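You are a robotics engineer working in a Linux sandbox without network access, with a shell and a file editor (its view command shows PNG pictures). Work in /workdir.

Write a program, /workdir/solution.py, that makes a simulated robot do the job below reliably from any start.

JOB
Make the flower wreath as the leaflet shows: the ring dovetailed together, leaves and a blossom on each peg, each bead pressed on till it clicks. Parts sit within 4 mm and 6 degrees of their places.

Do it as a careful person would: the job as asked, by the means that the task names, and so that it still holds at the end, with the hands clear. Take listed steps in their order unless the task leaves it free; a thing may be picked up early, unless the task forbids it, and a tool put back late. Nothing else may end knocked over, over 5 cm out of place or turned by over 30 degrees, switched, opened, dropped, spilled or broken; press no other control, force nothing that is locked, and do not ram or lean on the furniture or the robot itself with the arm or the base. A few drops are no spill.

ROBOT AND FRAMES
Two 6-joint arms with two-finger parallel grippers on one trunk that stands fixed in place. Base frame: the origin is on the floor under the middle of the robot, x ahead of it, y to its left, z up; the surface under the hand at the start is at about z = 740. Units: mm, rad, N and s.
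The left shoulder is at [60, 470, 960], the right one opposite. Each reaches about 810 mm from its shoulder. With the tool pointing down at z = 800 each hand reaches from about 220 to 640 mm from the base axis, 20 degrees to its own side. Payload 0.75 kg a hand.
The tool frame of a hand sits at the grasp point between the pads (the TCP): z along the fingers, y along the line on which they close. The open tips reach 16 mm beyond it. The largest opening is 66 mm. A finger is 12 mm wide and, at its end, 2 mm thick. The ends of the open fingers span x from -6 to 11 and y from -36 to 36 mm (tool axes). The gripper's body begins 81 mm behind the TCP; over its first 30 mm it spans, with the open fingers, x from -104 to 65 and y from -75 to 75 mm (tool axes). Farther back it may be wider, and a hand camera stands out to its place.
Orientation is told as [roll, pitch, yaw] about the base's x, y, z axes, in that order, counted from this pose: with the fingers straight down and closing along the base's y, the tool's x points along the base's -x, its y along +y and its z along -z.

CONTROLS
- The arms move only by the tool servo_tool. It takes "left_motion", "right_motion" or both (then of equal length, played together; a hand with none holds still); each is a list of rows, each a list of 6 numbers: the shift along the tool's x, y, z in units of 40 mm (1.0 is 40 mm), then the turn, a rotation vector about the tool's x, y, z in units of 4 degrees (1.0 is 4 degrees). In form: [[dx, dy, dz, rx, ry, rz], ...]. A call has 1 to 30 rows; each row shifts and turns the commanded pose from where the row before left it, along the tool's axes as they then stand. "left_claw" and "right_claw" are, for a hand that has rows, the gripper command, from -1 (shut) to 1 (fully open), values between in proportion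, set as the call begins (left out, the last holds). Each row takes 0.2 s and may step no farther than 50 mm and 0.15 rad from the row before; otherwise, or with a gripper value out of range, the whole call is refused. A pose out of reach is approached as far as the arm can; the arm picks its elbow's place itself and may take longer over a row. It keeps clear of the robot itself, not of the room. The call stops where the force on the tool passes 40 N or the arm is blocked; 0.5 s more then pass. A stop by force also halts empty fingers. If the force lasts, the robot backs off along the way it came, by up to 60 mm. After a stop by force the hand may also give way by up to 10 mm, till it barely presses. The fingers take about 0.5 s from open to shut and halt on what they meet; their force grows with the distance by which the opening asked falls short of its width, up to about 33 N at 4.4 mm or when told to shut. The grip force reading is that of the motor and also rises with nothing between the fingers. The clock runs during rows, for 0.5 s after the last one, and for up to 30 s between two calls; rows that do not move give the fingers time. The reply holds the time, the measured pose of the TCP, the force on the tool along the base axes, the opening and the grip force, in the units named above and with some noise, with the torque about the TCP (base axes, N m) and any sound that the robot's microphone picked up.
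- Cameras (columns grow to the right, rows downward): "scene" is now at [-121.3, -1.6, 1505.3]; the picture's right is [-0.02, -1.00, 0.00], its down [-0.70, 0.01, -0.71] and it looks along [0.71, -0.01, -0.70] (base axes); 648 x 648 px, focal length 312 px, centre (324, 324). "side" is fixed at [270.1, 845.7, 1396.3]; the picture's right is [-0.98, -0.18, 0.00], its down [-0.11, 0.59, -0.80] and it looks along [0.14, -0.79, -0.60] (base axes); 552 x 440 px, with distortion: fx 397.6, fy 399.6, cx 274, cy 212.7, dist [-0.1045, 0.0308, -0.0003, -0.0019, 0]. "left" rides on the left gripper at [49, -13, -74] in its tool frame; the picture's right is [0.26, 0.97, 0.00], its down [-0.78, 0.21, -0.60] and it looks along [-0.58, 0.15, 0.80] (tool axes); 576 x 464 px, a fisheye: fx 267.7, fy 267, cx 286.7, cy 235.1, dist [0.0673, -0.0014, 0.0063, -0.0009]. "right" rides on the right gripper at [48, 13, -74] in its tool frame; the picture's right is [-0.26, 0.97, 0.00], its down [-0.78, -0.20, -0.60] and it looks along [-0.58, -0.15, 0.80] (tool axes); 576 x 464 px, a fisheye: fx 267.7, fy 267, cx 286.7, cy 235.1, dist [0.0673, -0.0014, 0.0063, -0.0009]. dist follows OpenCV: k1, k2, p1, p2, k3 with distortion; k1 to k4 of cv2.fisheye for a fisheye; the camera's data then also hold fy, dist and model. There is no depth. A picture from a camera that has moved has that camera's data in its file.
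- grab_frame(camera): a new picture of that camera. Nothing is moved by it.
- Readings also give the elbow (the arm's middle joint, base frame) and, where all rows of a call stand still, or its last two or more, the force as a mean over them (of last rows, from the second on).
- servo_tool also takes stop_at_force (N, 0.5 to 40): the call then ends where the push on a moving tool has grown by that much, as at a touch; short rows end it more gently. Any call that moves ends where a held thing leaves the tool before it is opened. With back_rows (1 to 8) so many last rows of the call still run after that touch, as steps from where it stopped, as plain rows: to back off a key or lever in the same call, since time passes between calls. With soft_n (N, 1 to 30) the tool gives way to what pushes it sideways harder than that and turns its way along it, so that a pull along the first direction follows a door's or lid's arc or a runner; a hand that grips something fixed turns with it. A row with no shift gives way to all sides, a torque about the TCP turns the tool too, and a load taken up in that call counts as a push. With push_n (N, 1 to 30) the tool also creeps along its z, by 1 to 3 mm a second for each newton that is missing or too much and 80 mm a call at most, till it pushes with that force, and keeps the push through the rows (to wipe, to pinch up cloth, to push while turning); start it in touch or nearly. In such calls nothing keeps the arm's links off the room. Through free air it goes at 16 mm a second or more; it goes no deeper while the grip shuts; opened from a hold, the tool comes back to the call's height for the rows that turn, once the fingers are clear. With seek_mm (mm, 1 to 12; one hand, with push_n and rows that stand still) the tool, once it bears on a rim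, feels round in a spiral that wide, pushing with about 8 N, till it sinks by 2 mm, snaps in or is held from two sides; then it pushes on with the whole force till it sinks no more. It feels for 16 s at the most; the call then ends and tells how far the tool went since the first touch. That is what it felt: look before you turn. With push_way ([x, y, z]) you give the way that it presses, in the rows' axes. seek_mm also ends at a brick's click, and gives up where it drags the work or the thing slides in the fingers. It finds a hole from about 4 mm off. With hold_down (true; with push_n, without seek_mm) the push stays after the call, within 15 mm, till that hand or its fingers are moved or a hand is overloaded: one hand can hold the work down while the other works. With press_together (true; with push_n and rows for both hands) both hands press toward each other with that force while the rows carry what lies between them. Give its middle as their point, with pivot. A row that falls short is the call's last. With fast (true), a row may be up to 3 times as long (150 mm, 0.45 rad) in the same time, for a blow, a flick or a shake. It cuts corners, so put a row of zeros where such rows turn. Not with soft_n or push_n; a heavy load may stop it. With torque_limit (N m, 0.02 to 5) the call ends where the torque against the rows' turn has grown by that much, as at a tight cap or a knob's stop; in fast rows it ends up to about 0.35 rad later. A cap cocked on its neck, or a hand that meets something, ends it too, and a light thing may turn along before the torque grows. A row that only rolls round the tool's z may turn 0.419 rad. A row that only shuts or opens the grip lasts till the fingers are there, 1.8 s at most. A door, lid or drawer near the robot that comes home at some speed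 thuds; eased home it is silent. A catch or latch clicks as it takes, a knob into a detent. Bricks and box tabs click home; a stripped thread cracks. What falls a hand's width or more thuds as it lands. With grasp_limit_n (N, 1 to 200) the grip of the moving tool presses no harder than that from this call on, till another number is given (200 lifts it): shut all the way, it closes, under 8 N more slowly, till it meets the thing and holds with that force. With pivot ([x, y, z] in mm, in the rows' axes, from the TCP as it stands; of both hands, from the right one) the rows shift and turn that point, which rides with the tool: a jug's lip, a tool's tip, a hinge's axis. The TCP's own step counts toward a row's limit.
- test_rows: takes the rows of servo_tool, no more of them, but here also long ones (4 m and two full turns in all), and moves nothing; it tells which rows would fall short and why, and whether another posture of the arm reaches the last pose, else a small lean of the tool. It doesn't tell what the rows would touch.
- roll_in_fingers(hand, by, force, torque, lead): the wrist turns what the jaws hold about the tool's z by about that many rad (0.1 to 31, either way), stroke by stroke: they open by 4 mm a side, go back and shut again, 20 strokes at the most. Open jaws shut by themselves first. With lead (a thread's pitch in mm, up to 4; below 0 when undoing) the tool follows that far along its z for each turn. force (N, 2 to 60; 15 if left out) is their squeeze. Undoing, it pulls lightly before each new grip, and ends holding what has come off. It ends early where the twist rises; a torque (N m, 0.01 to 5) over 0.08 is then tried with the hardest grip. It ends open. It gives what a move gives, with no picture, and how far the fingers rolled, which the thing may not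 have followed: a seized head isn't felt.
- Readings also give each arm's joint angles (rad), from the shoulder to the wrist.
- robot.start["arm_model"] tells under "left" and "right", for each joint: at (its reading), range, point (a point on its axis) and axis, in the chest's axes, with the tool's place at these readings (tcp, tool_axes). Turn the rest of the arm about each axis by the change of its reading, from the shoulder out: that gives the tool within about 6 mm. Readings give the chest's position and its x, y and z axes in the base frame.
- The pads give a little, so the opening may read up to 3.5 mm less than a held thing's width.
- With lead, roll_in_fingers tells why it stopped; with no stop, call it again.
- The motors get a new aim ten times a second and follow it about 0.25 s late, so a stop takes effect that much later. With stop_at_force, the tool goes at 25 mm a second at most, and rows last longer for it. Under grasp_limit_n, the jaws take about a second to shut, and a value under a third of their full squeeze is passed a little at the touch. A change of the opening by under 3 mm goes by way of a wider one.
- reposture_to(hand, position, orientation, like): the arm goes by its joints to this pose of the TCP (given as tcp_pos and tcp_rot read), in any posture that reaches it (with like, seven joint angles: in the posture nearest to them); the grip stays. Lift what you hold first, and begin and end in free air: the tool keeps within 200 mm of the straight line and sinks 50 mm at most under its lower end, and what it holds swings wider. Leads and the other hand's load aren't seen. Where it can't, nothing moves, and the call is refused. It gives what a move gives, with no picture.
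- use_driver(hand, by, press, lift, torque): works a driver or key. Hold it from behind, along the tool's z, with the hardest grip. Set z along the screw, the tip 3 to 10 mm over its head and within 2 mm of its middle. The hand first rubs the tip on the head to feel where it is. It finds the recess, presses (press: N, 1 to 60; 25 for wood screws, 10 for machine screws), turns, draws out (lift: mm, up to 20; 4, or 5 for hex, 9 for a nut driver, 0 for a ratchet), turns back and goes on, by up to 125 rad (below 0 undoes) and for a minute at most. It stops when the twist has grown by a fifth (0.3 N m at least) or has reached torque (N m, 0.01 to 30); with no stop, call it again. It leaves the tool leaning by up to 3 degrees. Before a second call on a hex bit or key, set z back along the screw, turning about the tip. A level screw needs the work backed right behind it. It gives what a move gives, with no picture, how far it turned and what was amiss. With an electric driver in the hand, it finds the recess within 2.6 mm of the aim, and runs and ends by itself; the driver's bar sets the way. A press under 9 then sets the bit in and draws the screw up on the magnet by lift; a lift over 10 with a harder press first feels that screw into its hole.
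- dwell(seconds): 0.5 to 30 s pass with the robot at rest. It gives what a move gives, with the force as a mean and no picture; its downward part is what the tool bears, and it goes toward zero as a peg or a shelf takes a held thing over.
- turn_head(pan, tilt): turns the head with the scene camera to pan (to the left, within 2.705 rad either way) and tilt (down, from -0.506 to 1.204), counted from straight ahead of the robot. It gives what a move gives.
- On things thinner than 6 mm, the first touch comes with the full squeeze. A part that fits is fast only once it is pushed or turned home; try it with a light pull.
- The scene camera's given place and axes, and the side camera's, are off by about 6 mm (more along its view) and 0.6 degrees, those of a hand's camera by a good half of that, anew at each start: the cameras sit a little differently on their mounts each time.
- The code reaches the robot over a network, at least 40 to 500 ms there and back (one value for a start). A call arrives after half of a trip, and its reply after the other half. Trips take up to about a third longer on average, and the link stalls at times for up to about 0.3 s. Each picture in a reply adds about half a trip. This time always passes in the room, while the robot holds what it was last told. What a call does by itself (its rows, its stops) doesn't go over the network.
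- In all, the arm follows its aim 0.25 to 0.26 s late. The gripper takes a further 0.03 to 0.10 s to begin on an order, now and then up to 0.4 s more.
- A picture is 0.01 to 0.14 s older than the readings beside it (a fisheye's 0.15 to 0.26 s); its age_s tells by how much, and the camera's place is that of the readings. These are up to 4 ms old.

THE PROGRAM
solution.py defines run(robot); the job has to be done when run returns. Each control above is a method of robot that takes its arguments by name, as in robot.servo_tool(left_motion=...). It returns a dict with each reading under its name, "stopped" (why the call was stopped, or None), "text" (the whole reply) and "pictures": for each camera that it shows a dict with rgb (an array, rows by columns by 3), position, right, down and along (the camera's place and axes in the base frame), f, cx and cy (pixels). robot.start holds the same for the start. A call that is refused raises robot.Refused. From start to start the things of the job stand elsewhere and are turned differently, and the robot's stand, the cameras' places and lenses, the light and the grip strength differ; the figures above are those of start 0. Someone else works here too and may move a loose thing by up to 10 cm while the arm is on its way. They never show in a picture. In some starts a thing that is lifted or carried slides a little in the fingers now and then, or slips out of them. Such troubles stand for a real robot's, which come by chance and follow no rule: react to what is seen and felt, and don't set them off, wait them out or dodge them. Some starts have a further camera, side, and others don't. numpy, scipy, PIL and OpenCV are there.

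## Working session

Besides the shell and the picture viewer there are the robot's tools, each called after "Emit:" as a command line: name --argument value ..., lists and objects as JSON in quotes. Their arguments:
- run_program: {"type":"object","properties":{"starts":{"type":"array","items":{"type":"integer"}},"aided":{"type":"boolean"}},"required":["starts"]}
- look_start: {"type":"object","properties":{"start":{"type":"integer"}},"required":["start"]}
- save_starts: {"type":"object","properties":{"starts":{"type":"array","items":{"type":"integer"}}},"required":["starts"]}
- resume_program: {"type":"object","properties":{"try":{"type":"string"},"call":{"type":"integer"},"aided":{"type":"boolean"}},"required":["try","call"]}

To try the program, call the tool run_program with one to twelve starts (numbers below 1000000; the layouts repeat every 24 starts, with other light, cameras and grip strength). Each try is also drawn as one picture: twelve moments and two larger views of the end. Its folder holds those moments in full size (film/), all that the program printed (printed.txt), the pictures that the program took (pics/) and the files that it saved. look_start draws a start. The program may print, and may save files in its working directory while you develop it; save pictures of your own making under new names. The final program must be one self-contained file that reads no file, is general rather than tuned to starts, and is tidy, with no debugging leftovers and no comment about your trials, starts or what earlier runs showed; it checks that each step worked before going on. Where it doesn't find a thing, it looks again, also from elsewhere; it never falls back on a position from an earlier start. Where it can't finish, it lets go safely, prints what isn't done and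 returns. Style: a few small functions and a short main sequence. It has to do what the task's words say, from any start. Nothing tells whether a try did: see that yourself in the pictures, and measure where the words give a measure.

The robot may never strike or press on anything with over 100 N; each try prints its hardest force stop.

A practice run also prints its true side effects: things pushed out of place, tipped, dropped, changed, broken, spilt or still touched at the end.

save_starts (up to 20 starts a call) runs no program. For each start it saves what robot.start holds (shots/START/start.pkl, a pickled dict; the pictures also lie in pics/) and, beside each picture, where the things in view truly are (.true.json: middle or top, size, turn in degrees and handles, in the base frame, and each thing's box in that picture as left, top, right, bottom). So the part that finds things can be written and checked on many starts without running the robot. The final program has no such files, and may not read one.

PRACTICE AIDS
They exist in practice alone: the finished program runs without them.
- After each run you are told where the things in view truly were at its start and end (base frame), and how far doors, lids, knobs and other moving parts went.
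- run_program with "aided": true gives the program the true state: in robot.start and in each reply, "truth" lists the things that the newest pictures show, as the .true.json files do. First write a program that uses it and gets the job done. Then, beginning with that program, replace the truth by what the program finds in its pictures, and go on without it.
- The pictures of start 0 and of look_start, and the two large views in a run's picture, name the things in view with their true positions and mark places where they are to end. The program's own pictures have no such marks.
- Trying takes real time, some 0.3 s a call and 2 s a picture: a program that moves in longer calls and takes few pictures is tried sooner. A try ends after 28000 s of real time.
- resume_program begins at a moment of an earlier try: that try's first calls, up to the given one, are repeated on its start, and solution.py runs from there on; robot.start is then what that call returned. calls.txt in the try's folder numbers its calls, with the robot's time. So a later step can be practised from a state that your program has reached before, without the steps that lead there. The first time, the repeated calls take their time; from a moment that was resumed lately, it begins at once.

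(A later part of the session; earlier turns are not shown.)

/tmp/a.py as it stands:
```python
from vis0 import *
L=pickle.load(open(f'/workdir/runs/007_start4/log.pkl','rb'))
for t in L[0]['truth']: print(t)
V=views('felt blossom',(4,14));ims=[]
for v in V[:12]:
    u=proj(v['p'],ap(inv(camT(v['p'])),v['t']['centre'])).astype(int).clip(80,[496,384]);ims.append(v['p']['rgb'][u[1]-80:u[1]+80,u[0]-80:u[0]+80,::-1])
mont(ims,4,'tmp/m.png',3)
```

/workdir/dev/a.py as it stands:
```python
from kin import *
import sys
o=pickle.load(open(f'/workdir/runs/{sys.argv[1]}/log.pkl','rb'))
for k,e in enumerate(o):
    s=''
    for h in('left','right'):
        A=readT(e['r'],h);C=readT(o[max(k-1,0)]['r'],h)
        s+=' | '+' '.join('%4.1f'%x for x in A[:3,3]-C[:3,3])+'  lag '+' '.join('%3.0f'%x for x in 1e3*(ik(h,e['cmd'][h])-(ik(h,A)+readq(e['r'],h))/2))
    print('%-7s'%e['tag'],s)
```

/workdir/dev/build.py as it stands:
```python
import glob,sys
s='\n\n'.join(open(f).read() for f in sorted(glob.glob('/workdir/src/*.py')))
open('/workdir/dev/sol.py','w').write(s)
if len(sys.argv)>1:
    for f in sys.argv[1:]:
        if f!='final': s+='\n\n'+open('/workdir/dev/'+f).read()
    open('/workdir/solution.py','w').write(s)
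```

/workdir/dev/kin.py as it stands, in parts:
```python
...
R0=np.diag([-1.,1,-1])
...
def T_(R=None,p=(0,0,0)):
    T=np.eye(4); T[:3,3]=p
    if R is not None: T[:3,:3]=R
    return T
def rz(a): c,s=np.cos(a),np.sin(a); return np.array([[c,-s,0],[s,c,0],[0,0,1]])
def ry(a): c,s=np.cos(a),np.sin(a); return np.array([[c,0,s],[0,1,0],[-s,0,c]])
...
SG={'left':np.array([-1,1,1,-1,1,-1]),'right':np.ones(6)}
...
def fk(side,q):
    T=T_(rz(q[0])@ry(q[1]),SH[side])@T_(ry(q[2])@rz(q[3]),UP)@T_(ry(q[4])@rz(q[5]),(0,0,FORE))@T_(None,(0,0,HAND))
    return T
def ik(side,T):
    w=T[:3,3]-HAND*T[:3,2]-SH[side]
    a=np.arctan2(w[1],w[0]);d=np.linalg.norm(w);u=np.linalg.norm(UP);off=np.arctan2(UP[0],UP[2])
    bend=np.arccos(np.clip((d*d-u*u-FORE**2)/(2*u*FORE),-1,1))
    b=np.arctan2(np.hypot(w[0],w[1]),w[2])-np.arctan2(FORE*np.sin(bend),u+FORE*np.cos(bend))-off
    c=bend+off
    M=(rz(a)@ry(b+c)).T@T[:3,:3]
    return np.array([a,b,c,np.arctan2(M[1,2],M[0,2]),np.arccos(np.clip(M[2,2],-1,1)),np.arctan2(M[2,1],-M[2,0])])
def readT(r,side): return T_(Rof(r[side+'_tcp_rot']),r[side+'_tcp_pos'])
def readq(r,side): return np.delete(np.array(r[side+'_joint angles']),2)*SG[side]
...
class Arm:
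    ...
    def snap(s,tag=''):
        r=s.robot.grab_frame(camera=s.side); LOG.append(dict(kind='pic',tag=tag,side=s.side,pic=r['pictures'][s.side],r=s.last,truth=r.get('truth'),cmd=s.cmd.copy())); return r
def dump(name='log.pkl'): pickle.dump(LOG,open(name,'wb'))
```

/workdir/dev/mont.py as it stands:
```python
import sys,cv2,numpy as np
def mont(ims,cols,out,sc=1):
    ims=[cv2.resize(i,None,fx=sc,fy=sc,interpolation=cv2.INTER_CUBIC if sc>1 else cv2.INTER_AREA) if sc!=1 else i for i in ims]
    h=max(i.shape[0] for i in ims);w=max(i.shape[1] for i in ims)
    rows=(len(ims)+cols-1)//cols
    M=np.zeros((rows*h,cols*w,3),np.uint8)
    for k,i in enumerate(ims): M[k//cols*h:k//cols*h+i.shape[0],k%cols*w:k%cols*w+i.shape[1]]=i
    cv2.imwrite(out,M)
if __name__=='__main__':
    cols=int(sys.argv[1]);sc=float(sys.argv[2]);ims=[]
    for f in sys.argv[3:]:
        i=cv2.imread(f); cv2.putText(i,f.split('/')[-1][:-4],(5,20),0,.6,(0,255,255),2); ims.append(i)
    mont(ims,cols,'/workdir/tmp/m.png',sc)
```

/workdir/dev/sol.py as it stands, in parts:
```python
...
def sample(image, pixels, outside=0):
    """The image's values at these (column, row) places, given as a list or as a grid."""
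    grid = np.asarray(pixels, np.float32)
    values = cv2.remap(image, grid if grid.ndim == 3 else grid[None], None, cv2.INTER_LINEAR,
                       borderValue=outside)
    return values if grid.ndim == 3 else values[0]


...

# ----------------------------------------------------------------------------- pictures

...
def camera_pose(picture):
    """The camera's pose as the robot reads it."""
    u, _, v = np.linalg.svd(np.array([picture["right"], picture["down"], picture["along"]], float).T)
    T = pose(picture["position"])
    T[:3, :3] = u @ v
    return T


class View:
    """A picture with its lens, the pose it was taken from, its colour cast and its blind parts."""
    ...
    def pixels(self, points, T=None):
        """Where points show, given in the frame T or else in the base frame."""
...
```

Emit:
run_program --starts '[34]' --aided true

```text
start 34: the program ran to its end; ended at 92 s after 86 calls; force stops 0; side effects: none; picture: runs/010_start34/film.png
truly, at the start (base frame, mm): bow segment middle [468.0, -12.0, 756.0], turned -43.0 degrees; ring segment middle [616.0, 152.0, 764.0], turned -79.0 degrees; leaf spray middle [617.0, -213.0, 762.0], turned -91.0 degrees; felt blossom middle [545.0, -406.0, 763.0], turned -68.0 degrees; ring segment middle [565.0, 278.0, 765.0], turned 0.0 degrees; leaf spray middle [537.0, -211.0, 762.0], turned -91.0 degrees; felt blossom middle [601.0, -326.0, 763.0], turned -45.0 degrees; ring segment middle [565.0, 358.0, 765.0], turned 0.0 degrees; leaf spray middle [457.0, -210.0, 762.0], turned -91.0 degrees; felt blossom middle [495.0, -324.0, 763.0], turned -22.0 degrees; ring segment middle [498.0, 138.0, 762.0], turned 162.0 degrees; leaf spray middle [377.0, -209.0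, 762.0], turned -91.0 degrees; felt blossom middle [443.0, -403.0, 763.0], turned 1.0 degrees; ring segment middle [370.0, 241.0, 765.0], turned 90.0 degrees; leaf spray middle [400.0, 366.0, 762.0], turned 0.0 degrees; felt blossom middle [389.0, -322.0, 763.0], turned 24.0 degrees
truly, at the end (base frame, mm): bow segment middle [468.0, -12.0, 756.0], turned -43.0 degrees; ring segment middle [616.0, 152.0, 764.0], turned -79.0 degrees; leaf spray middle [617.0, -213.0, 762.0], turned -91.0 degrees; felt blossom middle [545.0, -406.0, 763.0], turned -68.0 degrees; ring segment middle [565.0, 278.0, 765.0], turned 0.0 degrees; leaf spray middle [537.0, -211.0, 762.0], turned -91.0 degrees; felt blossom middle [601.0, -326.0, 763.0], turned -45.0 degrees; ring segment middle [565.0, 358.0, 765.0], turned 0.0 degrees; leaf spray middle [457.0, -210.0, 762.0], turned -91.0 degrees; felt blossom middle [495.0, -324.0, 763.0], turned -22.0 degrees; ring segment middle [498.0, 138.0, 762.0], turned 162.0 degrees; leaf spray middle [377.0, -209.0, 762.0], turned -91.0 degrees; felt blossom middle [443.0, -403.0, 763.0], turned 1.0 degrees; ring segment middle [370.0, 241.0, 765.0], turned 90.0 degrees; leaf spray middle [400.0, 366.0, 762.0], turned 0.0 degrees; felt blossom middle [389.0, -322.0, 763.0], turned 24.0 degrees
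```

```bash
cd /workdir && python3 dev/a.py 010_start34
```

```text
down     |  0.0  0.0  0.0  lag  -0   4 -17   2   2   0 |  0.0  0.0  0.0  lag  -2  -2  -3   0   4  -0
zero     | -0.2 -0.2 -0.6  lag  -0   3 -18   2   3   0 |  0.2 -0.4 -0.7  lag  -2  -3  -4   0   6  -1
zero     | -0.2  0.0 -0.4  lag  -0   4 -19   2   4   0 | -0.3  0.0 -0.3  lag  -2  -3  -5   0   7  -1
zero     |  0.0  0.0 -0.2  lag  -0   3 -20   2   4  -1 | -0.3  0.0 -0.4  lag  -2  -4  -6  -0   7  -1
zero     | -0.1 -0.1 -0.3  lag  -0   2 -19   2   4  -0 | -0.2  0.0 -0.2  lag  -2  -4  -7  -0   8  -1
zero     |  0.0  0.1 -0.5  lag  -0   1 -20   2   4  -1 | -0.1 -0.1 -0.3  lag  -1  -4  -7  -0   8  -0
tiny     | -0.1  0.0 -0.3  lag  -0   1 -20   2   5  -1 | -0.3 -0.2 -0.2  lag  -0  -5  -6  -0   7  -0
tiny     | -0.1 -0.1 -0.2  lag  -0   2 -22   2   5  -0 | -0.1  0.0 -0.2  lag  -0  -5  -7  -0   7  -0
tiny     | -0.2 -0.1 -0.3  lag  -0   1 -21   2   4  -0 | -0.2 -0.1 -0.2  lag  -0  -5  -8  -0   9  -0
tiny     |  0.0  0.0 -0.2  lag  -0  -0 -21   2   4  -0 | -0.1  0.0 -0.1  lag  -0  -5  -7  -0   8  -0
tiny     |  0.0  0.0 -0.2  lag  -0  -0 -21   2   4  -0 |  0.1  0.0  0.0  lag  -0  -5  -7  -0   8  -0
tiny     |  0.0  0.0 -0.1  lag  -0  -0 -21   2   5  -0 | -0.1  0.0 -0.2  lag  -0  -5  -8  -0   8  -0
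roll30   |  0.1 -0.1 -0.1  lag   0   0 -23   2   7   6 | -0.1 -0.1 -0.1  lag   0  -5  -8  -0   9   7
roll30   |  0.0  0.0 -0.2  lag   0   0 -23   1   7   7 |  0.0  0.1 -0.1  lag  -0  -5  -8  -0   9   6
roll30   |  0.1  0.0 -0.1  lag   0  -1 -21   0   7   6 |  0.0  0.0  0.0  lag   0  -6  -7  -0   6   5
roll30   |  0.2 -0.5 -0.2  lag   2  -1 -21   0   8   7 | -0.1 -0.1  0.0  lag  -0  -6  -7   1   6   4
roll30   | -0.2  0.0 -0.8  lag   2  -3 -20  -0   7   7 |  0.0  0.0  0.0  lag   0  -7  -7  -0   6   6
roll1.5  | -0.1 -0.1 -0.7  lag   2  -7 -17  -1   3   5 |  0.1 -0.1  0.0  lag   0  -7  -6  -0   6   7
roll1.5  |  0.1  0.1 -0.1  lag   2  -7 -16  -1   3   6 | -0.1  0.0  0.0  lag   0  -7  -6  -0   4   8
roll1.5  |  0.6  0.1  0.5  lag   2  -8 -11  -1   1   3 | -0.5  0.0  0.0  lag   0  -8  -5   0   0   7
roll1.5  |  0.2  0.0  0.1  lag   2  -9 -10  -1  -1   5 |  0.0  0.0 -0.1  lag   0  -8  -5   0   0   8
roll1.5  |  0.1  0.0  0.0  lag   2  -9 -11  -1   1   6 |  0.1  0.0  0.0  lag   0  -8  -5   0   1   7
roll1.5  | -0.1  0.0  0.1  lag   2 -10  -9  -1  -2   7 | -0.8 -0.1 -0.1  lag   0  -8  -5  -0  -2   6
roll1.5  |  0.1  0.0  0.1  lag   2 -10  -8  -1  -2   9 |  0.1 -0.1  0.1  lag   0  -8  -4  -0  -4   6
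roll1.5  |  0.2  0.1  0.0  lag   2 -10  -6  -2  -3   6 |  0.0  0.0  0.0  lag   0  -8  -5  -0  -3   7
z.3      |  0.0  0.0  0.0  lag   2 -10  -6  -2  -3   6 |  0.2  0.1  0.1  lag   0  -8  -4  -0  -4   7
z.3      |  0.1  0.3 -0.2  lag   2 -10  -5  -2  -4   5 |  0.1  0.0  0.0  lag   0  -8  -2  -0  -5   7
z.3      |  0.0  0.0 -0.1  lag   2 -11  -5  -3  -4   6 |  0.1  0.0  0.0  lag   0  -7  -2  -0  -6   7
z.3      | -0.1  0.0 -0.2  lag   2 -10  -5  -3  -5   6 |  0.0  0.0 -0.1  lag   0  -7  -2  -0  -7   7
z.3      | -0.1  0.0 -0.2  lag   2 -10  -6  -3  -5   6 |  0.0  0.0 -0.1  lag   0  -7  -1  -0  -7   7
z.3      |  0.2 -0.1 -0.2  lag   2  -9  -6  -2  -2   6 |  0.0  0.0 -0.1  lag   0  -6  -1  -0  -8   7
z.3      |  0.0  0.0 -0.5  lag   2 -11  -4  -3  -4   6 | -0.1  0.0 -0.2  lag   0  -6  -1  -0  -9   7
z.3      |  0.4  0.1  0.0  lag   2 -11  -2  -3  -5   6 |  0.1  0.1  0.0  lag   0  -5  -1  -0  -8   7
z1.5     | -0.2  0.0 -1.0  lag   2 -11  -1  -3  -9   6 |  0.9  0.2 -0.3  lag  -0  -3  -1   0  -8   4
zero     |  0.1  0.0 -0.1  lag   2 -10  -2  -3  -7   6 | -0.1  0.1 -0.2  lag  -0  -3  -1   0  -7   4
z1.5     |  0.4  0.0 -0.2  lag   2  -9  -0  -3  -9   4 |  0.3  0.1 -0.3  lag  -0  -1   0   0  -9   3
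zero     |  0.3  0.0 -0.3  lag   2  -9   0  -3  -7   3 | -0.1  0.0 -0.1  lag  -0  -1   0  -1  -9   3
z1.5     |  0.3  0.1 -0.3  lag   2  -8   3  -3  -9   2 |  0.1  0.2 -1.6  lag  -1  -2   1  -1 -10   2
zero     |  0.0  0.3 -0.3  lag   1  -9   3  -3  -9   2 | -0.1  0.0 -0.1  lag  -1  -2   1  -1 -10   2
z1.5     | -0.3 -0.2 -1.5  lag   2  -9   1  -3  -9   2 |  0.3 -0.2 -1.5  lag  -0  -2   2  -1 -10   3
zero     |  0.0  0.1 -0.3  lag   2  -9   1  -3  -8   2 | -0.1  0.0 -0.2  lag  -0  -3   1  -1 -10   3
z1.5     |  0.4  0.2 -1.1  lag   1 -10   4  -3 -10   2 |  0.6 -0.2 -0.5  lag   0  -1   2  -2  -8   4
zero     | -0.1  0.0 -0.3  lag   1 -10   3  -3  -9   2 | -0.3  0.0 -0.3  lag   0  -1   1  -2  -9   4
z1.5     |  0.2  0.1 -0.9  lag   0  -9   5  -3 -12   2 |  0.1  0.1 -2.0  lag   0  -3   2  -2  -9   4
zero     |  0.1  0.0 -0.2  lag   0 -10   5  -3 -12   2 | -0.2  0.0 -0.3  lag   0  -3   1  -2  -8   4
z.3x5    | -0.4  0.1 -0.9  lag   0  -8   4  -3 -13   2 |  0.1  0.1 -0.9  lag  -0  -2   1  -2  -8   4
z.3x5    |  0.2 -0.2 -1.9  lag   0  -9   5  -3 -11   2 | -0.5  0.0 -2.6  lag  -0  -5   2  -1 -10   3
z.3x5    | -1.5 -0.1 -2.8  lag   2  -7  -3  -3  -8   3 |  0.5  0.0 -1.5  lag   0  -5   2  -2  -8   4
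z.3x5    |  0.1  0.2 -1.8  lag   0  -9  -2  -3  -8   3 |  0.3  0.1 -1.1  lag  -0  -4   2  -2  -8   4
y10      | -0.2  8.4 -2.4  lag   4  -7 -13  -4  -2   5 | -1.0  9.6 -2.4  lag   0  -4  -7  -1  -4   3
y.3      |  0.2  0.1  0.1  lag   4  -7 -14  -3  -0   5 |  0.2  0.1  0.0  lag   1  -5  -6  -1  -4   3
y.3      |  0.1  0.7  0.0  lag   3  -7 -14  -3  -0   4 |  0.1  0.0  0.0  lag   1  -6  -6  -1  -4   4
y.3      |  0.2  0.1  0.0  lag   3  -8 -13  -3  -1   4 |  0.2  0.0  0.0  lag   2  -6  -4  -1  -4   5
y.3      |  0.1  0.1  0.0  lag   4  -8 -13  -3  -1   5 | -0.1  0.2  0.0  lag   2  -5  -5  -1  -4   5
y.3      |  0.2  0.0  0.1  lag   4  -8 -12  -3  -1   5 |  0.2  0.0  0.0  lag   3  -5  -6  -1  -3   6
y.3      |  0.2  1.0 -0.1  lag   4  -8 -11  -3  -2   4 |  0.1  0.0  0.0  lag   3  -5  -6  -1  -3   6
y.3      |  0.4  0.1  0.3  lag   3  -8 -10  -3  -1   4 |  0.0  0.1  0.0  lag   4  -5  -4  -2  -4   8
y.3      |  0.3  0.2 -0.4  lag   3 -10  -9  -3  -1   5 |  0.2  0.0  0.1  lag   5  -6  -5  -1  -3   8
y1.5     | -0.1  1.1 -0.3  lag   4  -9 -11  -3   1   5 |  0.3  2.3  0.1  lag   2  -6  -5  -1  -3   6
y1.5     |  0.6  2.0  0.5  lag   3  -8 -12  -3   2   4 |  0.1  1.1 -0.2  lag   3  -5  -6  -1  -2   6
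y1.5     | -0.2  1.7 -0.2  lag   2  -6 -14  -3   3   4 |  0.2  1.3 -0.4  lag   4  -6  -6  -1  -3   9
y1.5     |  0.8  2.3  0.5  lag   2  -8 -11  -3   2   3 | -0.1  0.9  0.4  lag   5  -5  -7  -1  -3  10
y1.5     | -0.3  1.0  0.0  lag   2  -6 -15  -3   2   3 |  0.1  2.4 -0.4  lag   3  -5  -7  -2  -2   7
x10      | -11.6  2.0 -14.6  lag   1 -45  10  -3 -12   3 | -8.7  1.7 -6.8  lag   3 -30   8  -2  -8   7
x.3      | -0.1  0.1  0.0  lag   1 -46  11  -3 -13   3 | -1.5  0.0 -0.9  lag   3 -30   5  -2  -6   7
x.3      | -1.0  0.0 -1.1  lag   1 -47   8  -3 -11   2 | -0.2  0.1  0.0  lag   3 -31   4  -2  -6   7
x.3      | -1.4  0.0 -1.3  lag   1 -47   4  -3  -9   3 | -0.4  0.9 -0.5  lag   1 -32   5  -2  -7   5
x.3      |  0.0  0.0  0.1  lag   1 -48   6  -3 -11   3 | -1.0 -0.1 -0.2  lag   1 -32   2  -2  -5   5
x.3      | -0.7  0.0 -0.4  lag   2 -49   5  -4 -11   3 | -0.2  0.0 -0.1  lag   1 -32   3  -2  -6   6
x.3      |  0.0  0.1  0.2  lag   2 -49   7  -4 -12   3 | -0.2  0.0  0.0  lag   2 -33   4  -3  -7   5
x.3      | -1.0  0.0 -1.5  lag   2 -50   2  -4  -7   3 | -1.1  0.2 -0.9  lag   1 -34   2  -2  -6   4
x.3      | -0.1  0.0  0.2  lag   2 -50   4  -4  -8   3 | -0.3  0.0  0.0  lag   1 -34   3  -2  -6   4
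j5       | -1.0  0.3  0.3  lag   2 -46  -2  -3  -6   3 | -0.2  0.0  0.0  lag   1 -34   2  -1  -5   4
j5       |  0.0  0.1  0.2  lag   1 -46  -4  -3  -3   3 |  0.1 -0.1 -0.2  lag   1 -33   1  -1  -3   4
j5       | -0.9 -0.3 -0.5  lag   2 -42 -11  -3   3   3 | -0.2  0.0  0.0  lag   1 -33   1  -0  -1   4
j5       | -0.1  0.0  0.2  lag   2 -42 -11  -2   5   3 | -0.1  0.0  0.0  lag   1 -33   1   0   0   4
j5       |  0.0  0.0  0.1  lag   2 -42 -12  -2   6   3 | -0.4  0.1  0.2  lag   1 -32  -1   0   2   4
j5       | -0.9  0.0  0.6  lag   0 -40 -11   2   1   0 | -1.9 -0.1 -0.4  lag   1 -32  -3   1  -2   3
j5       |  0.3  0.1  0.4  lag  -0 -41  -9   2   2  -0 |  0.0  0.0  0.2  lag   1 -31  -3   1  -2   2
j5       | -0.3  0.2  0.6  lag  -0 -40  -9   1   0  -0 | -0.1  0.0  0.1  lag   1 -31  -3   2  -1   2
j5       |  0.2  0.1  0.4  lag  -0 -40  -7   1   1  -1 |  0.0  0.0  0.1  lag   1 -31  -3   2   1   2
j5       | -0.1 -0.1  0.3  lag  -0 -39  -8   2   3  -1 |  0.0  0.0  0.1  lag   1 -31  -3   3   2   2
```

```bash
cd /workdir && cat > dev/a.py <<'E'
from kin import *
import sys
o=pickle.load(open(f'/workdir/runs/{sys.argv[1]}/log.pkl','rb'))
def jac(h,q):
    A=fk(h,q);return np.array([np.r_[(B[:3,3]-A[:3,3])/1000,Rot.from_matrix(B[:3,:3]@A[:3,:3].T).as_rotvec()] for B in [fk(h,q+1e-5*e) for e in np.eye(6)]])/1e-5
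for k,e in list(enumerate(o))[::3]:
    s=''
    for h in('left','right'):
        A=readT(e['r'],h);q=ik(h,A)
        s+=' | '+' '.join('%5.2f'%x for x in jac(h,q)@np.r_[e['r'][h+'_ft_force'],e['r'][h+'_moment']])+'  lag '+' '.join('%3.0f'%x for x in 1e3*(ik(h,e['cmd'][h])-(ik(h,A)+readq(e['r'],h))/2))
    print('%-7s'%e['tag'],s)
print(o[20]['r']['text'][:100], ik('left',o[20]['cmd']['left']),ik('right',o[20]['cmd']['right']))
E
python3 dev/a.py 010_start34
```

```text
down     | -0.71 -1.14 -1.03 -0.25 -0.28 -0.00  lag  -0   4 -17   2   2   0 |  0.10 -0.84 -0.69 -0.01 -0.06 -0.02  lag  -2  -2  -3   0   4  -0
zero     |  0.56 -0.66 -0.45  0.22  0.03 -0.01  lag  -0   3 -20   2   4  -1 |  0.44 -1.21 -0.92  0.14 -0.06 -0.02  lag  -2  -4  -6  -0   7  -1
tiny     |  0.06 -0.37  0.07  0.10  0.34  0.05  lag  -0   1 -20   2   5  -1 | -0.32 -0.97 -0.88 -0.10 -0.14  0.03  lag  -0  -5  -6  -0   7  -0
tiny     | -0.30 -0.32  0.60 -0.06  0.74  0.03  lag  -0  -0 -21   2   4  -0 |  0.06 -0.28 -0.00  0.00  0.17 -0.02  lag  -0  -5  -7  -0   8  -0
roll30   |  0.21 -1.08 -0.88  0.00 -0.17 -0.05  lag   0   0 -23   2   7   6 |  0.08 -0.62 -0.09  0.00  0.23  0.00  lag   0  -5  -8  -0   9   7
roll30   |  0.27 -0.70 -0.21  0.03  0.25  0.00  lag   2  -1 -21   0   8   7 | -0.39 -0.06  0.74 -0.15  0.40  0.01  lag  -0  -6  -7   1   6   4
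roll1.5  |  0.11  0.43  1.60 -0.01  1.22 -0.01  lag   2  -7 -16  -1   3   6 |  0.11 -0.44  0.05  0.01  0.11 -0.03  lag   0  -7  -6  -0   4   8
roll1.5  | -0.08  1.28  2.63 -0.12  1.69 -0.04  lag   2  -9 -11  -1   1   6 | -0.15  0.30  1.01 -0.10  0.48 -0.02  lag   0  -8  -5   0   1   7
roll1.5  | -0.16  1.07  2.13 -0.10  1.35 -0.01  lag   2 -10  -6  -2  -3   6 | -0.17  0.39  1.68 -0.16  0.85 -0.04  lag   0  -8  -5  -0  -3   7
z.3      | -0.17 -1.00 -0.52 -0.14  0.08 -0.05  lag   2 -11  -5  -3  -4   6 | -0.24 -0.63  0.29 -0.16  0.53 -0.05  lag   0  -7  -2  -0  -6   7
z.3      |  0.41 -0.99 -0.85  0.11 -0.19 -0.03  lag   2  -9  -6  -2  -2   6 |  0.17 -0.72 -0.79 -0.01 -0.15 -0.04  lag   0  -6  -1  -0  -8   7
z1.5     |  0.27 -0.06  1.11  0.04  1.16 -0.05  lag   2 -11  -1  -3  -9   6 | -0.15 -0.77 -0.73 -0.08 -0.10 -0.02  lag  -0  -3  -1   0  -8   4
zero     |  0.01 -1.18 -0.73 -0.01  0.02 -0.01  lag   2  -9   0  -3  -7   3 |  0.02 -0.74 -0.55  0.01  0.01 -0.02  lag  -0  -1   0  -1  -9   3
z1.5     |  0.78 -0.49  0.06  0.24  0.40 -0.01  lag   2  -9   1  -3  -9   2 | -0.10 -0.50 -0.07 -0.01  0.25  0.02  lag  -0  -2   2  -1 -10   3
zero     |  0.03 -0.56  0.01 -0.05  0.38 -0.03  lag   1 -10   3  -3  -9   2 |  0.29 -1.25 -1.01  0.07 -0.07 -0.04  lag   0  -1   1  -2  -9   4
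z.3x5    | -0.02 -0.66  0.04 -0.06  0.47 -0.03  lag   0  -8   4  -3 -13   2 | -0.19 -0.89 -0.76 -0.08 -0.04  0.02  lag  -0  -2   1  -2  -8   4
z.3x5    | -0.15 -0.54  0.53 -0.07  0.86 -0.01  lag   0  -9  -2  -3  -8   3 |  0.05 -1.49 -1.05  0.01 -0.03 -0.01  lag  -0  -4   2  -2  -8   4
y.3      | -0.32  0.98  2.07 -0.11  1.42  0.00  lag   3  -7 -14  -3  -0   4 |  0.09  0.33  1.89  0.03  1.01  0.01  lag   1  -6  -6  -1  -4   4
y.3      | -0.10  1.12  2.51 -0.05  1.67 -0.03  lag   4  -8 -12  -3  -1   5 | -0.11 -0.04  1.36 -0.05  0.82 -0.01  lag   3  -5  -6  -1  -3   6
y.3      | -0.08  1.64  3.39 -0.04  2.24 -0.01  lag   3 -10  -9  -3  -1   5 | -0.25  0.70  2.10 -0.13  1.00 -0.02  lag   5  -6  -5  -1  -3   8
y1.5     | -0.11  0.61  1.72 -0.09  1.24 -0.01  lag   2  -6 -14  -3   3   4 | -0.14 -0.22  1.37 -0.14  0.96 -0.08  lag   4  -6  -6  -1  -3   9
x10      | -0.19 -0.75 -2.50 -0.10 -1.74 -0.07  lag   1 -45  10  -3 -12   3 | -0.19 -0.39 -1.47 -0.12 -0.69 -0.02  lag   3 -30   8  -2  -8   7
x.3      |  0.12 -0.29 -2.66  0.04 -2.08  0.01  lag   1 -47   4  -3  -9   3 | -0.23 -0.38 -1.75 -0.14 -0.89 -0.04  lag   1 -32   5  -2  -7   5
x.3      |  0.14 -0.64 -2.72  0.04 -1.98 -0.05  lag   2 -49   7  -4 -12   3 | -0.05 -0.11 -1.15 -0.04 -0.62 -0.03  lag   2 -33   4  -3  -7   5
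j5       | -0.17 -0.37 -2.79 -0.05 -2.15 -0.03  lag   2 -46  -2  -3  -6   3 |  0.00  0.28 -1.57  0.01 -1.03 -0.00  lag   1 -34   2  -1  -5   4
j5       | -0.56  0.11 -2.27 -0.24 -1.90 -0.03  lag   2 -42 -11  -2   5   3 |  0.09 -0.14 -1.38 -0.00 -0.77 -0.02  lag   1 -33   1   0   0   4
j5       | -0.14  1.80  1.48  0.00  0.39 -0.01  lag  -0 -41  -9   2   2  -0 | -0.19  0.59 -0.67 -0.13 -0.75 -0.03  lag   1 -31  -3   1  -2   2
j5       |  0.01  0.26 -1.08 -0.04 -1.12 -0.01  lag  -0 -39  -8   2   3  -1 |  0.35  0.48 -0.73  0.10 -0.67 -0.01  lag   1 -31  -3   3   2   2
clock: 27.5
left_tcp_pos: [606.1, 469.2, 832.2]
left_tcp_rot: [-0.002, 0.019, -0.153]
left_ft_force: [0.         0.82555296 1.01514347 0.         1.30089622 0.156136  ] [0.         0.40947099 1.77108517 0.         0.96103649 0.156136  ]
```

```bash
cd /workdir && cat > dev/exp_fric.py <<'E'
import pickle
def run(robot):
    out=[];cmd={};Q={}
    for h,x,y in(('left',610,470),('right',480,-470)):
        robot.reposture_to(hand=h,position=[400,y,950],orientation=[0,0,0])
        cmd[h]=T_(R0,(x,y,900))
    def play(tag,steps):
        for h in cmd:
            for d in steps:
                cmd[h]=cmd[h]@T_(Rot.from_rotvec(np.array(d[3:])*1e-3).as_matrix(),d[:3])
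            try: r=robot.reposture_to(hand=h,position=cmd[h][:3,3].tolist(),orientation=Rot.from_matrix(cmd[h][:3,:3]@R0).as_euler('xyz').tolist(),like=np.insert(ik(h,cmd[h])*SG[h],2,0).tolist())
            except robot.Refused as e: print(tag,h,cmd[h][2,3],e);r=robot.dwell(seconds=.5)
        out.append(dict(tag=tag,cmd=dict(cmd),r=r))
    Z=[0]*6
    play('go',[Z])
    play('down',[[0,0,15,0,0,0]]*4)
    for i in range(3): play('zero',[Z])
    for i in range(2): play('roll30',[[0,0,0,0,0,30]])
    for i in range(8): play('roll1.5',[[0,0,0,0,0,1.534]])
    for i in range(6): play('z.3',[[0,0,.3,0,0,0]])
    for i in range(8): play('z1.5',[[0,0,1.5,0,0,0]])
    play('y10',[[0,10,0,0,0,0],Z])
    for i in range(6): play('y.3',[[0,.3,0,0,0,0]])
    play('x10',[[10,0,0,0,0,0],Z])
    for i in range(6): play('x.3',[[.3,0,0,0,0,0]])
    for i in range(10): play('j5',[[.3064,0,0,0,1.534,0]])
    for i in range(4): play('z8',[[0,0,8,0,0,0]])
    pickle.dump(out,open('log.pkl','wb'))
E
cat dev/kin.py dev/exp_fric.py > solution.py
cat > dev/a.py <<'E'
from kin import *
import sys
o=pickle.load(open(f'/workdir/runs/{sys.argv[1]}/log.pkl','rb'))
for k,e in enumerate(o):
    s=''
    for h in('left','right'):
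        A=readT(e['r'],h);C=readT(o[max(k-1,0)]['r'],h)
        s+=' | '+' '.join('%.1f'%x for x in A[:3,3]-C[:3,3])+' lag '+' '.join('%.0f'%x for x in 1e3*(ik(h,e['cmd'][h])-(ik(h,A)+readq(e['r'],h))/2))
    print(e['tag'],e['r']['clock'],s)
E
```

```text
(no output)
```

Emit:
run_program --starts '[34]' --aided true

```text
start 34: the program ran to its end; ended at 115 s after 116 calls; force stops 0; side effects: none; picture: runs/011_start34/film.png
truly, at the start (base frame, mm): bow segment middle [468.0, -12.0, 756.0], turned -43.0 degrees; ring segment middle [616.0, 152.0, 764.0], turned -79.0 degrees; leaf spray middle [617.0, -213.0, 762.0], turned -91.0 degrees; felt blossom middle [545.0, -406.0, 763.0], turned -68.0 degrees; ring segment middle [565.0, 278.0, 765.0], turned 0.0 degrees; leaf spray middle [537.0, -211.0, 762.0], turned -91.0 degrees; felt blossom middle [601.0, -326.0, 763.0], turned -45.0 degrees; ring segment middle [565.0, 358.0, 765.0], turned 0.0 degrees; leaf spray middle [457.0, -210.0, 762.0], turned -91.0 degrees; felt blossom middle [495.0, -324.0, 763.0], turned -22.0 degrees; ring segment middle [498.0, 138.0, 762.0], turned 162.0 degrees; leaf spray middle [377.0, -209.0, 762.0], turned -91.0 degrees; felt blossom middle [443.0, -403.0, 763.0], turned 1.0 degrees; ring segment middle [370.0, 241.0, 765.0], turned 90.0 degrees; leaf spray middle [400.0, 366.0, 762.0], turned 0.0 degrees; felt blossom middle [389.0, -322.0, 763.0], turned 24.0 degrees
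truly, at the end (base frame, mm): bow segment middle [468.0, -12.0, 756.0], turned -43.0 degrees; ring segment middle [616.0, 152.0, 764.0], turned -79.0 degrees; leaf spray middle [617.0, -213.0, 762.0], turned -91.0 degrees; felt blossom middle [545.0, -406.0, 763.0], turned -68.0 degrees; ring segment middle [565.0, 278.0, 765.0], turned 0.0 degrees; leaf spray middle [537.0, -211.0, 762.0], turned -91.0 degrees; felt blossom middle [601.0, -326.0, 763.0], turned -45.0 degrees; ring segment middle [565.0, 358.0, 765.0], turned 0.0 degrees; leaf spray middle [457.0, -210.0, 762.0], turned -91.0 degrees; felt blossom middle [495.0, -324.0, 763.0], turned -22.0 degrees; ring segment middle [498.0, 138.0, 762.0], turned 162.0 degrees; leaf spray middle [377.0, -209.0, 762.0], turned -91.0 degrees; felt blossom middle [443.0, -403.0, 763.0], turned 1.0 degrees; ring segment middle [370.0, 241.0, 765.0], turned 90.0 degrees; leaf spray middle [400.0, 366.0, 762.0], turned 0.0 degrees; felt blossom middle [389.0, -322.0, 763.0], turned 24.0 degrees
```

```bash
cd /workdir && python3 dev/a.py 011_start34; head -5 runs/011_start34/printed.txt
```

```text
go 6.9  | 0.0 0.0 0.0 lag -2 -10 -9 2 2 -1 | 0.0 0.0 0.0 lag -3 4 -18 2 -1 -4
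down 9.2  | 1.0 0.0 -56.0 lag -2 -9 4 2 -8 -1 | 5.6 0.2 -56.0 lag -4 1 -1 2 -3 -4
zero 11.1  | -0.3 0.3 -0.8 lag -2 -10 3 2 -6 -1 | -0.3 -0.1 -1.1 lag -3 -0 -2 2 -0 -4
zero 13.0  | -0.4 -0.2 -0.5 lag -2 -10 2 2 -7 -1 | -0.3 0.1 -0.4 lag -4 -1 -3 2 -1 -4
zero 14.9  | -0.1 0.3 -0.6 lag -2 -11 3 2 -6 -1 | -0.5 -0.3 -0.5 lag -3 -1 -4 2 2 -4
roll30 16.8  | -0.6 -0.2 -1.6 lag -2 -12 -3 2 -2 6 | -0.3 -0.1 -0.4 lag -3 -2 -6 2 2 6
roll30 18.8  | -0.3 0.1 -0.5 lag -2 -12 -5 1 -2 6 | -0.2 -0.4 -0.2 lag -2 -2 -6 2 2 5
roll1.5 20.6  | -0.1 -0.1 -0.4 lag -1 -12 -5 1 -0 4 | -0.1 -0.1 -0.3 lag -2 -2 -7 2 3 6
roll1.5 22.6  | 0.1 -0.2 -0.3 lag -0 -12 -5 1 0 5 | 0.3 0.1 -0.5 lag -2 -5 -5 2 2 5
roll1.5 24.4  | -0.1 0.0 -0.2 lag -0 -14 -4 0 -1 7 | -0.1 -0.1 -0.2 lag -2 -5 -6 1 2 5
roll1.5 26.3  | -0.1 -0.1 -0.2 lag 0 -14 -5 -1 -2 6 | -0.1 -0.1 -0.2 lag -2 -5 -6 1 2 4
roll1.5 28.2  | -0.3 0.0 -0.2 lag 0 -13 -6 -1 -1 8 | -0.2 0.0 0.0 lag -2 -5 -6 1 1 5
roll1.5 30.2  | -0.1 -0.1 -0.2 lag 0 -14 -5 -1 -2 10 | -0.2 -0.1 -0.2 lag -2 -5 -6 1 2 4
roll1.5 32.1  | -0.1 -0.1 -0.2 lag 0 -14 -5 -1 -2 10 | 0.1 -0.1 0.0 lag -0 -5 -6 1 2 5
roll1.5 34.0  | 0.0 -0.1 -0.3 lag 0 -15 -5 -1 -1 12 | 0.2 -0.1 0.0 lag -0 -6 -4 1 0 7
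z.3 36.0  | 0.1 0.0 -0.1 lag 0 -15 -5 -2 -2 12 | 0.0 0.0 -0.1 lag -0 -6 -4 1 -1 5
z.3 37.9  | 0.0 0.0 -0.1 lag 0 -15 -3 -2 -5 12 | -0.2 0.2 -0.3 lag -1 -6 -4 1 -1 5
z.3 39.8  | 0.0 0.1 -0.2 lag 0 -15 -3 -2 -5 11 | -0.2 0.0 -0.3 lag -1 -5 -5 1 -0 5
z.3 41.7  | 0.0 0.0 -0.1 lag 0 -15 -2 -2 -6 11 | -0.1 0.0 -0.2 lag -1 -5 -4 1 -2 5
z.3 43.7  | 0.2 0.1 -0.1 lag 0 -16 -1 -2 -7 10 | -0.1 0.0 -0.2 lag -1 -5 -5 1 -3 5
z.3 45.6  | 0.0 -0.1 -0.1 lag 0 -16 -0 -2 -7 10 | 0.1 0.0 -0.2 lag -1 -6 -4 1 -3 5
z1.5 47.4  | 0.2 0.0 -0.3 lag 0 -14 0 -2 -8 10 | 0.6 0.1 -0.5 lag -0 -3 -3 -0 -3 6
z1.5 49.3  | 0.5 -0.1 -0.3 lag 0 -12 2 -2 -10 7 | 0.5 0.1 -0.3 lag -0 -0 -3 -0 -3 6
z1.5 51.2  | 0.0 0.3 -0.7 lag 0 -11 2 -2 -9 6 | -0.1 -0.2 -1.7 lag -0 -1 -1 -0 -4 6
z1.5 53.0  | 0.3 -0.2 -0.6 lag 1 -10 3 -3 -10 7 | 0.3 0.2 -1.4 lag -0 -2 -1 -0 -4 6
z1.5 55.0  | -0.2 0.2 -1.7 lag 0 -10 3 -3 -11 7 | 0.0 -0.1 -1.7 lag -0 -4 1 -0 -6 6
z1.5 56.9  | 0.6 0.1 -1.7 lag 0 -12 7 -3 -12 6 | 0.2 0.2 -1.7 lag -0 -4 1 -0 -4 6
z1.5 58.7  | -0.3 -0.1 -1.4 lag 0 -10 2 -3 -8 6 | 0.6 -0.4 -0.7 lag -0 -2 0 -0 -3 5
z1.5 60.6  | -0.5 0.2 -1.4 lag 0 -10 3 -3 -11 6 | -0.3 0.2 -1.7 lag -0 -2 -0 -0 -4 5
y10 62.5  | -0.4 8.1 -1.8 lag 4 -10 -3 -2 -8 6 | -0.8 8.0 -1.6 lag 4 -3 -4 -1 -1 7
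y.3 64.5  | 0.3 0.1 0.0 lag 4 -11 -2 -3 -8 6 | 0.0 0.2 -0.3 lag 5 -4 -5 -1 -1 8
y.3 66.4  | 0.1 0.2 -0.1 lag 4 -11 -2 -3 -7 7 | -0.1 0.9 -0.2 lag 3 -4 -5 -1 -1 5
y.3 68.3  | 0.5 0.8 -0.1 lag 4 -12 -1 -3 -7 6 | 0.0 0.1 -0.1 lag 3 -4 -5 -1 -0 6
y.3 70.2  | 0.1 0.2 -0.1 lag 4 -13 1 -3 -9 6 | 0.0 0.2 -0.2 lag 4 -5 -5 -1 -1 6
y.3 72.1  | 0.0 0.1 -0.2 lag 4 -14 1 -3 -9 7 | 0.0 0.1 -0.1 lag 4 -5 -5 -1 -1 7
y.3 74.0  | -0.1 0.3 -0.3 lag 4 -13 1 -3 -8 7 | 0.0 0.2 -0.2 lag 4 -6 -5 -1 -0 7
x10 76.0  | -14.8 1.5 -19.5 lag 2 -52 3 -2 -6 3 | -11.0 1.6 -8.6 lag 2 -32 3 -2 -4 5
x.3 77.9  | 0.0 0.1 0.3 lag 2 -52 4 -2 -8 4 | -1.0 0.3 -0.3 lag 1 -31 3 -1 -4 4
x.3 79.9  | -0.9 0.0 -0.2 lag 1 -49 -1 -2 -4 4 | -0.1 0.1 -0.1 lag 1 -32 3 -2 -4 5
x.3 81.9  | 0.0 0.1 0.4 lag 1 -49 0 -2 -4 4 | -0.3 0.1 0.0 lag 1 -32 3 -2 -4 5
x.3 83.8  | 0.0 0.4 0.5 lag 1 -50 1 -2 -5 3 | -0.1 -0.1 0.0 lag 1 -32 4 -2 -4 5
x.3 85.7  | -0.7 0.0 -0.2 lag 1 -49 -0 -2 -4 3 | -0.3 0.1 0.0 lag 1 -33 3 0 -4 4
x.3 87.7  | -0.1 0.1 0.4 lag 1 -48 1 -1 -6 3 | -0.2 0.1 0.1 lag 1 -33 4 -2 -5 6
j5 89.6  | 0.1 -0.2 0.1 lag 1 -47 1 -1 -3 3 | -1.0 0.1 -0.8 lag 1 -32 -1 -1 -0 5
j5 91.5  | -0.5 0.0 -0.5 lag 1 -47 -4 -1 1 3 | -0.3 0.1 0.1 lag 0 -31 -2 -0 2 4
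j5 93.4  | 0.0 0.2 0.3 lag 0 -46 -4 1 4 2 | -0.1 0.0 0.0 lag 0 -30 -3 0 4 4
j5 95.3  | -0.3 0.1 -0.1 lag 0 -44 -7 1 6 2 | -0.5 0.0 0.1 lag 0 -30 -3 0 5 4
j5 97.2  | -0.7 0.3 0.8 lag 0 -43 -7 -1 2 2 | -1.3 0.2 0.1 lag 0 -29 -5 -0 3 4
j5 99.1  | -0.2 -0.2 0.4 lag 0 -42 -8 -1 4 2 | 0.1 0.0 0.3 lag 0 -28 -4 -0 4 4
j5 101.0  | 0.2 0.0 0.6 lag 1 -42 -7 -2 4 3 | 0.1 0.0 0.2 lag 1 -28 -4 -1 5 5
j5 102.8  | 0.0 0.0 0.4 lag 1 -41 -7 -2 5 3 | 0.0 0.1 0.2 lag -0 -28 -4 -1 6 5
j5 104.7  | -0.4 0.0 -0.1 lag 1 -40 -9 -2 8 3 | -0.5 0.1 0.1 lag -0 -27 -4 -0 5 3
j5 106.7  | -0.2 0.1 0.2 lag 0 -39 -11 -2 11 3 | 0.0 0.0 0.2 lag -0 -27 -4 -0 6 3
z8 108.6  | 1.5 0.4 1.2 lag 0 -28 1 -1 -8 1 | 2.8 0.1 0.0 lag 0 -10 1 -1 -2 4
z8 110.5  | 2.1 0.0 -1.2 lag 0 -16 3 -2 -7 1 | 1.3 0.1 -4.0 lag -0 -1 1 -0 -1 3
z8 112.5  | 1.2 0.0 -3.4 lag 0 -8 5 -1 -9 1 | -0.6 0.0 -8.6 lag -0 0 -2 -0 1 3
z8 114.5  | 0.0 -0.3 -7.8 lag 1 -8 5 -1 -10 1 | 0.1 0.2 -7.2 lag -0 1 -0 -1 -2 3
```

```bash
cd /workdir
cat > dev/a.py <<'E'
from sol import *
from mont import mont
import pickle
ims=[]
for s in (0,1,3,5):
  o=pickle.load(open(f'/workdir/runs/008_start{s}/log.pkl','rb'))
  for k in (7,8)[s%2:s%2+1]:
    p=o[k]['pictures']['scene'];v=View(p,camera_pose(p),0)
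    X,Y=np.meshgrid(np.arange(1000,200,-2.),np.arange(850,-850,-2.),indexing='ij')
    im=sample(v.rgb,v.pixels(np.stack([X,Y,0*X+745],-1)))
    im=np.uint8(im[...,::-1]).copy()
    for x in range(300,1000,100): cv2.putText(im,'-%d'%x,(0,(1000-x)//2+4),0,.4,(0,255,255),1)
    ims.append(im)
mont(ims,2,'/workdir/tmp/m.png',1.1)
E
rm -f tmp/m.png; python3 dev/build.py; python3 dev/a.py
```

```text
(no output)
```

View /workdir/tmp/m.png

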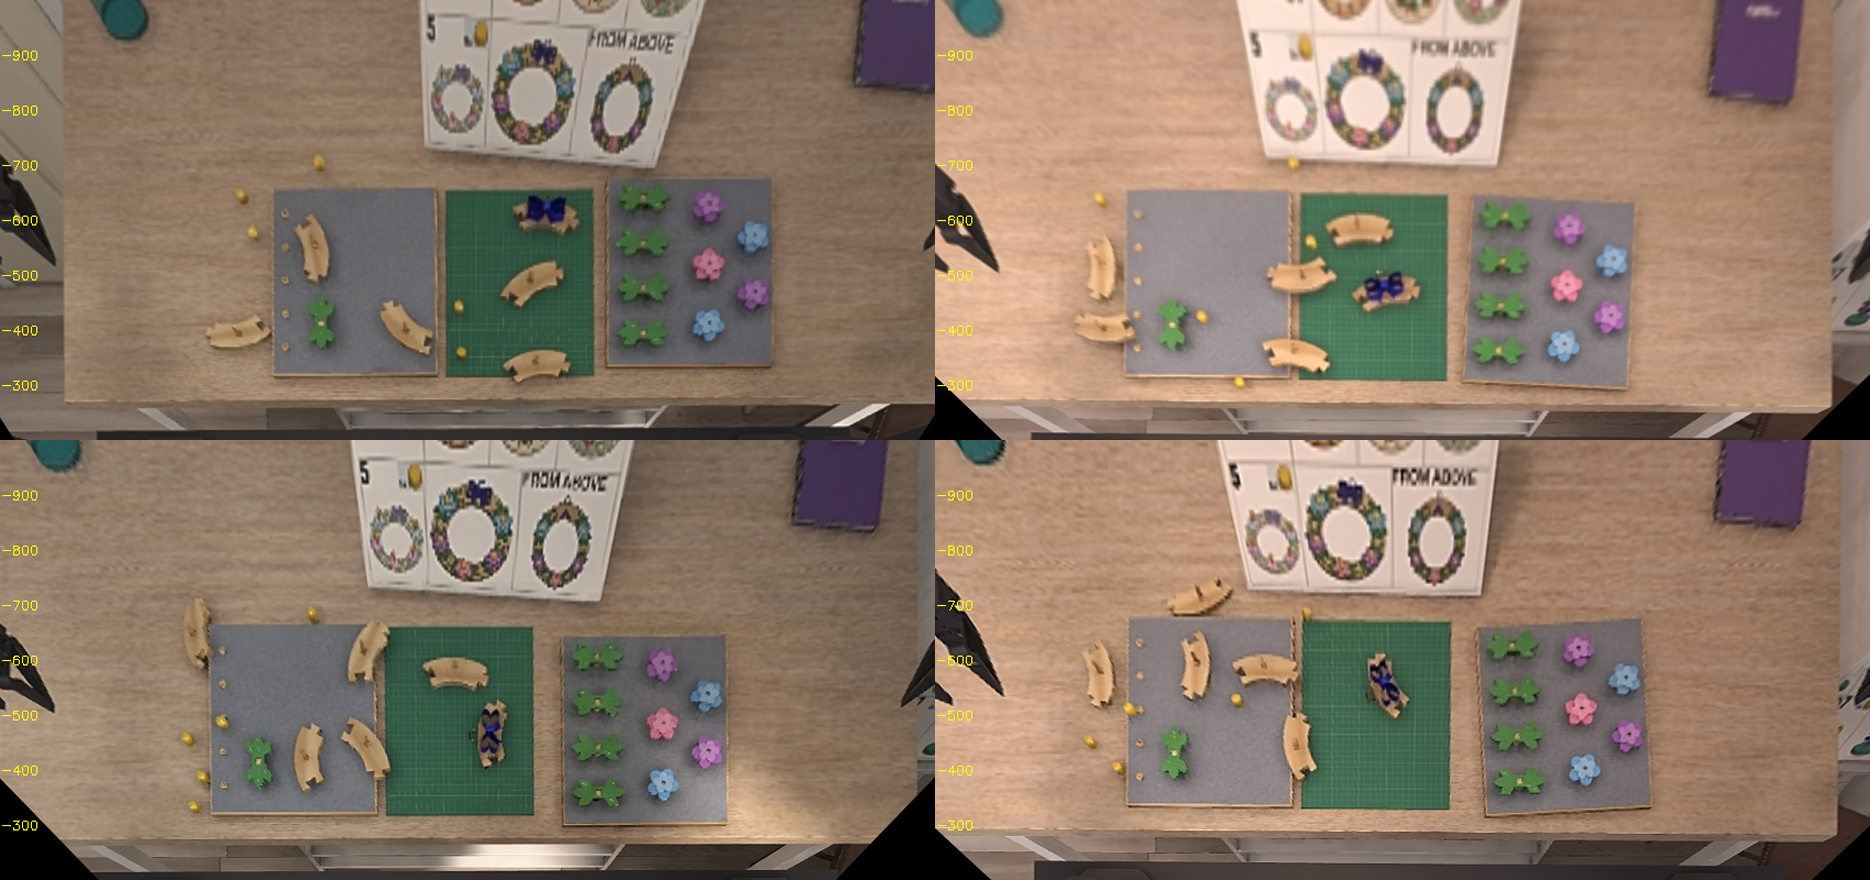

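```bash
cd /workdir && cat > dev/exp_fric.py <<'E'
import pickle
def run(robot):
    A={h:Arm(robot,h) for h in('left','right')}
    def put(h,T):
        A[h].last=robot.reposture_to(hand=h,position=T[:3,3].tolist(),orientation=Rot.from_matrix(T[:3,:3]@R0).as_euler('xyz').tolist(),like=np.insert(ik(h,T)*SG[h],2,0).tolist());A[h].last=robot.dwell(seconds=.6)
    put('left',T_(R0,(330,250,1000)))
    put('right',T_(R0,(330,-90,850)))
    put('left',T_(rz(1.57)@ry(.7)@rz(3.14)@R0,(330,70,930)));A['left'].snap()
    put('left',T_(R0,(330,250,1000)))
    put('right',T_(rz(1.57)@R0,(330,-130,850)))
    put('left',T_(rz(1.57)@ry(.7)@rz(3.14)@R0,(330,70,930)));A['left'].snap()
    put('left',T_(R0,(330,400,1000)))
    for y in(-250,-140):
        put('right',T_(ry(-.75)@R0,(560,y,880)))
        put('right',T_(ry(-.75)@R0,(690,y,830)));A['right'].snap()
        put('right',T_(ry(-.75)@R0,(560,y,880)))
    dump()
E
cat dev/kin.py dev/exp_fric.py > solution.py
```

```text
(no output)
```

Emit:
run_program --starts '[0]' --aided true

```text
start 0: the program ran to its end; ended at 42 s after 30 calls; force stops 0; side effects: none; picture: runs/012_start0/film.png
truly, at the start (base frame, mm): bow segment middle [606.0, -138.0, 756.0], turned -94.0 degrees; ring segment middle [329.0, -119.0, 758.0], turned -81.0 degrees; leaf spray middle [618.0, -307.0, 762.0], turned -90.0 degrees; felt blossom middle [549.0, -501.0, 763.0], turned -67.0 degrees; ring segment middle [393.0, 422.0, 755.0], turned 101.0 degrees; leaf spray middle [538.0, -307.0, 762.0], turned -90.0 degrees; felt blossom middle [604.0, -421.0, 763.0], turned -44.0 degrees; ring segment middle [537.0, 281.0, 765.0], turned -167.0 degrees; leaf spray middle [458.0, -306.0, 762.0], turned -90.0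 degrees; felt blossom middle [498.0, -420.0, 763.0], turned -21.0 degrees; ring segment middle [477.0, -112.0, 758.0], turned -59.0 degrees; leaf spray middle [378.0, -306.0, 762.0], turned -90.0 degrees; felt blossom middle [447.0, -500.0, 763.0], turned 2.0 degrees; ring segment middle [392.0, 114.0, 765.0], turned 50.0 degrees; leaf spray middle [400.0, 266.0, 762.0], turned 0.0 degrees; felt blossom middle [392.0, -420.0, 763.0], turned 25.0 degrees
truly, at the end (base frame, mm): bow segment middle [606.0, -138.0, 756.0], turned -94.0 degrees; ring segment middle [329.0, -119.0, 758.0], turned -81.0 degrees; leaf spray middle [618.0, -307.0, 762.0], turned -90.0 degrees; felt blossom middle [549.0, -501.0, 763.0], turned -67.0 degrees; ring segment middle [393.0, 422.0, 755.0], turned 101.0 degrees; leaf spray middle [538.0, -307.0, 762.0], turned -90.0 degrees; felt blossom middle [604.0, -421.0, 763.0], turned -44.0 degrees; ring segment middle [537.0, 281.0, 765.0], turned -167.0 degrees; leaf spray middle [458.0, -306.0, 762.0], turned -90.0 degrees; felt blossom middle [498.0, -420.0, 763.0], turned -21.0 degrees; ring segment middle [477.0, -112.0, 758.0], turned -59.0 degrees; leaf spray middle [378.0, -306.0, 762.0], turned -90.0 degrees; felt blossom middle [447.0, -500.0, 763.0], turned 2.0 degrees; ring segment middle [392.0, 114.0, 765.0], turned 50.0 degrees; leaf spray middle [400.0, 266.0, 762.0], turned 0.0 degrees; felt blossom middle [392.0, -420.0, 763.0], turned 25.0 degrees
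```

```bash
cd /workdir && rm -f tmp/m.png && python3 dev/mont.py 3 1.1 runs/012_start0/pics/0{0[1-9],[1-9]?}*.png runs/003_start0/pics/0{08,10}_right.png
```

```text
(no output)
```

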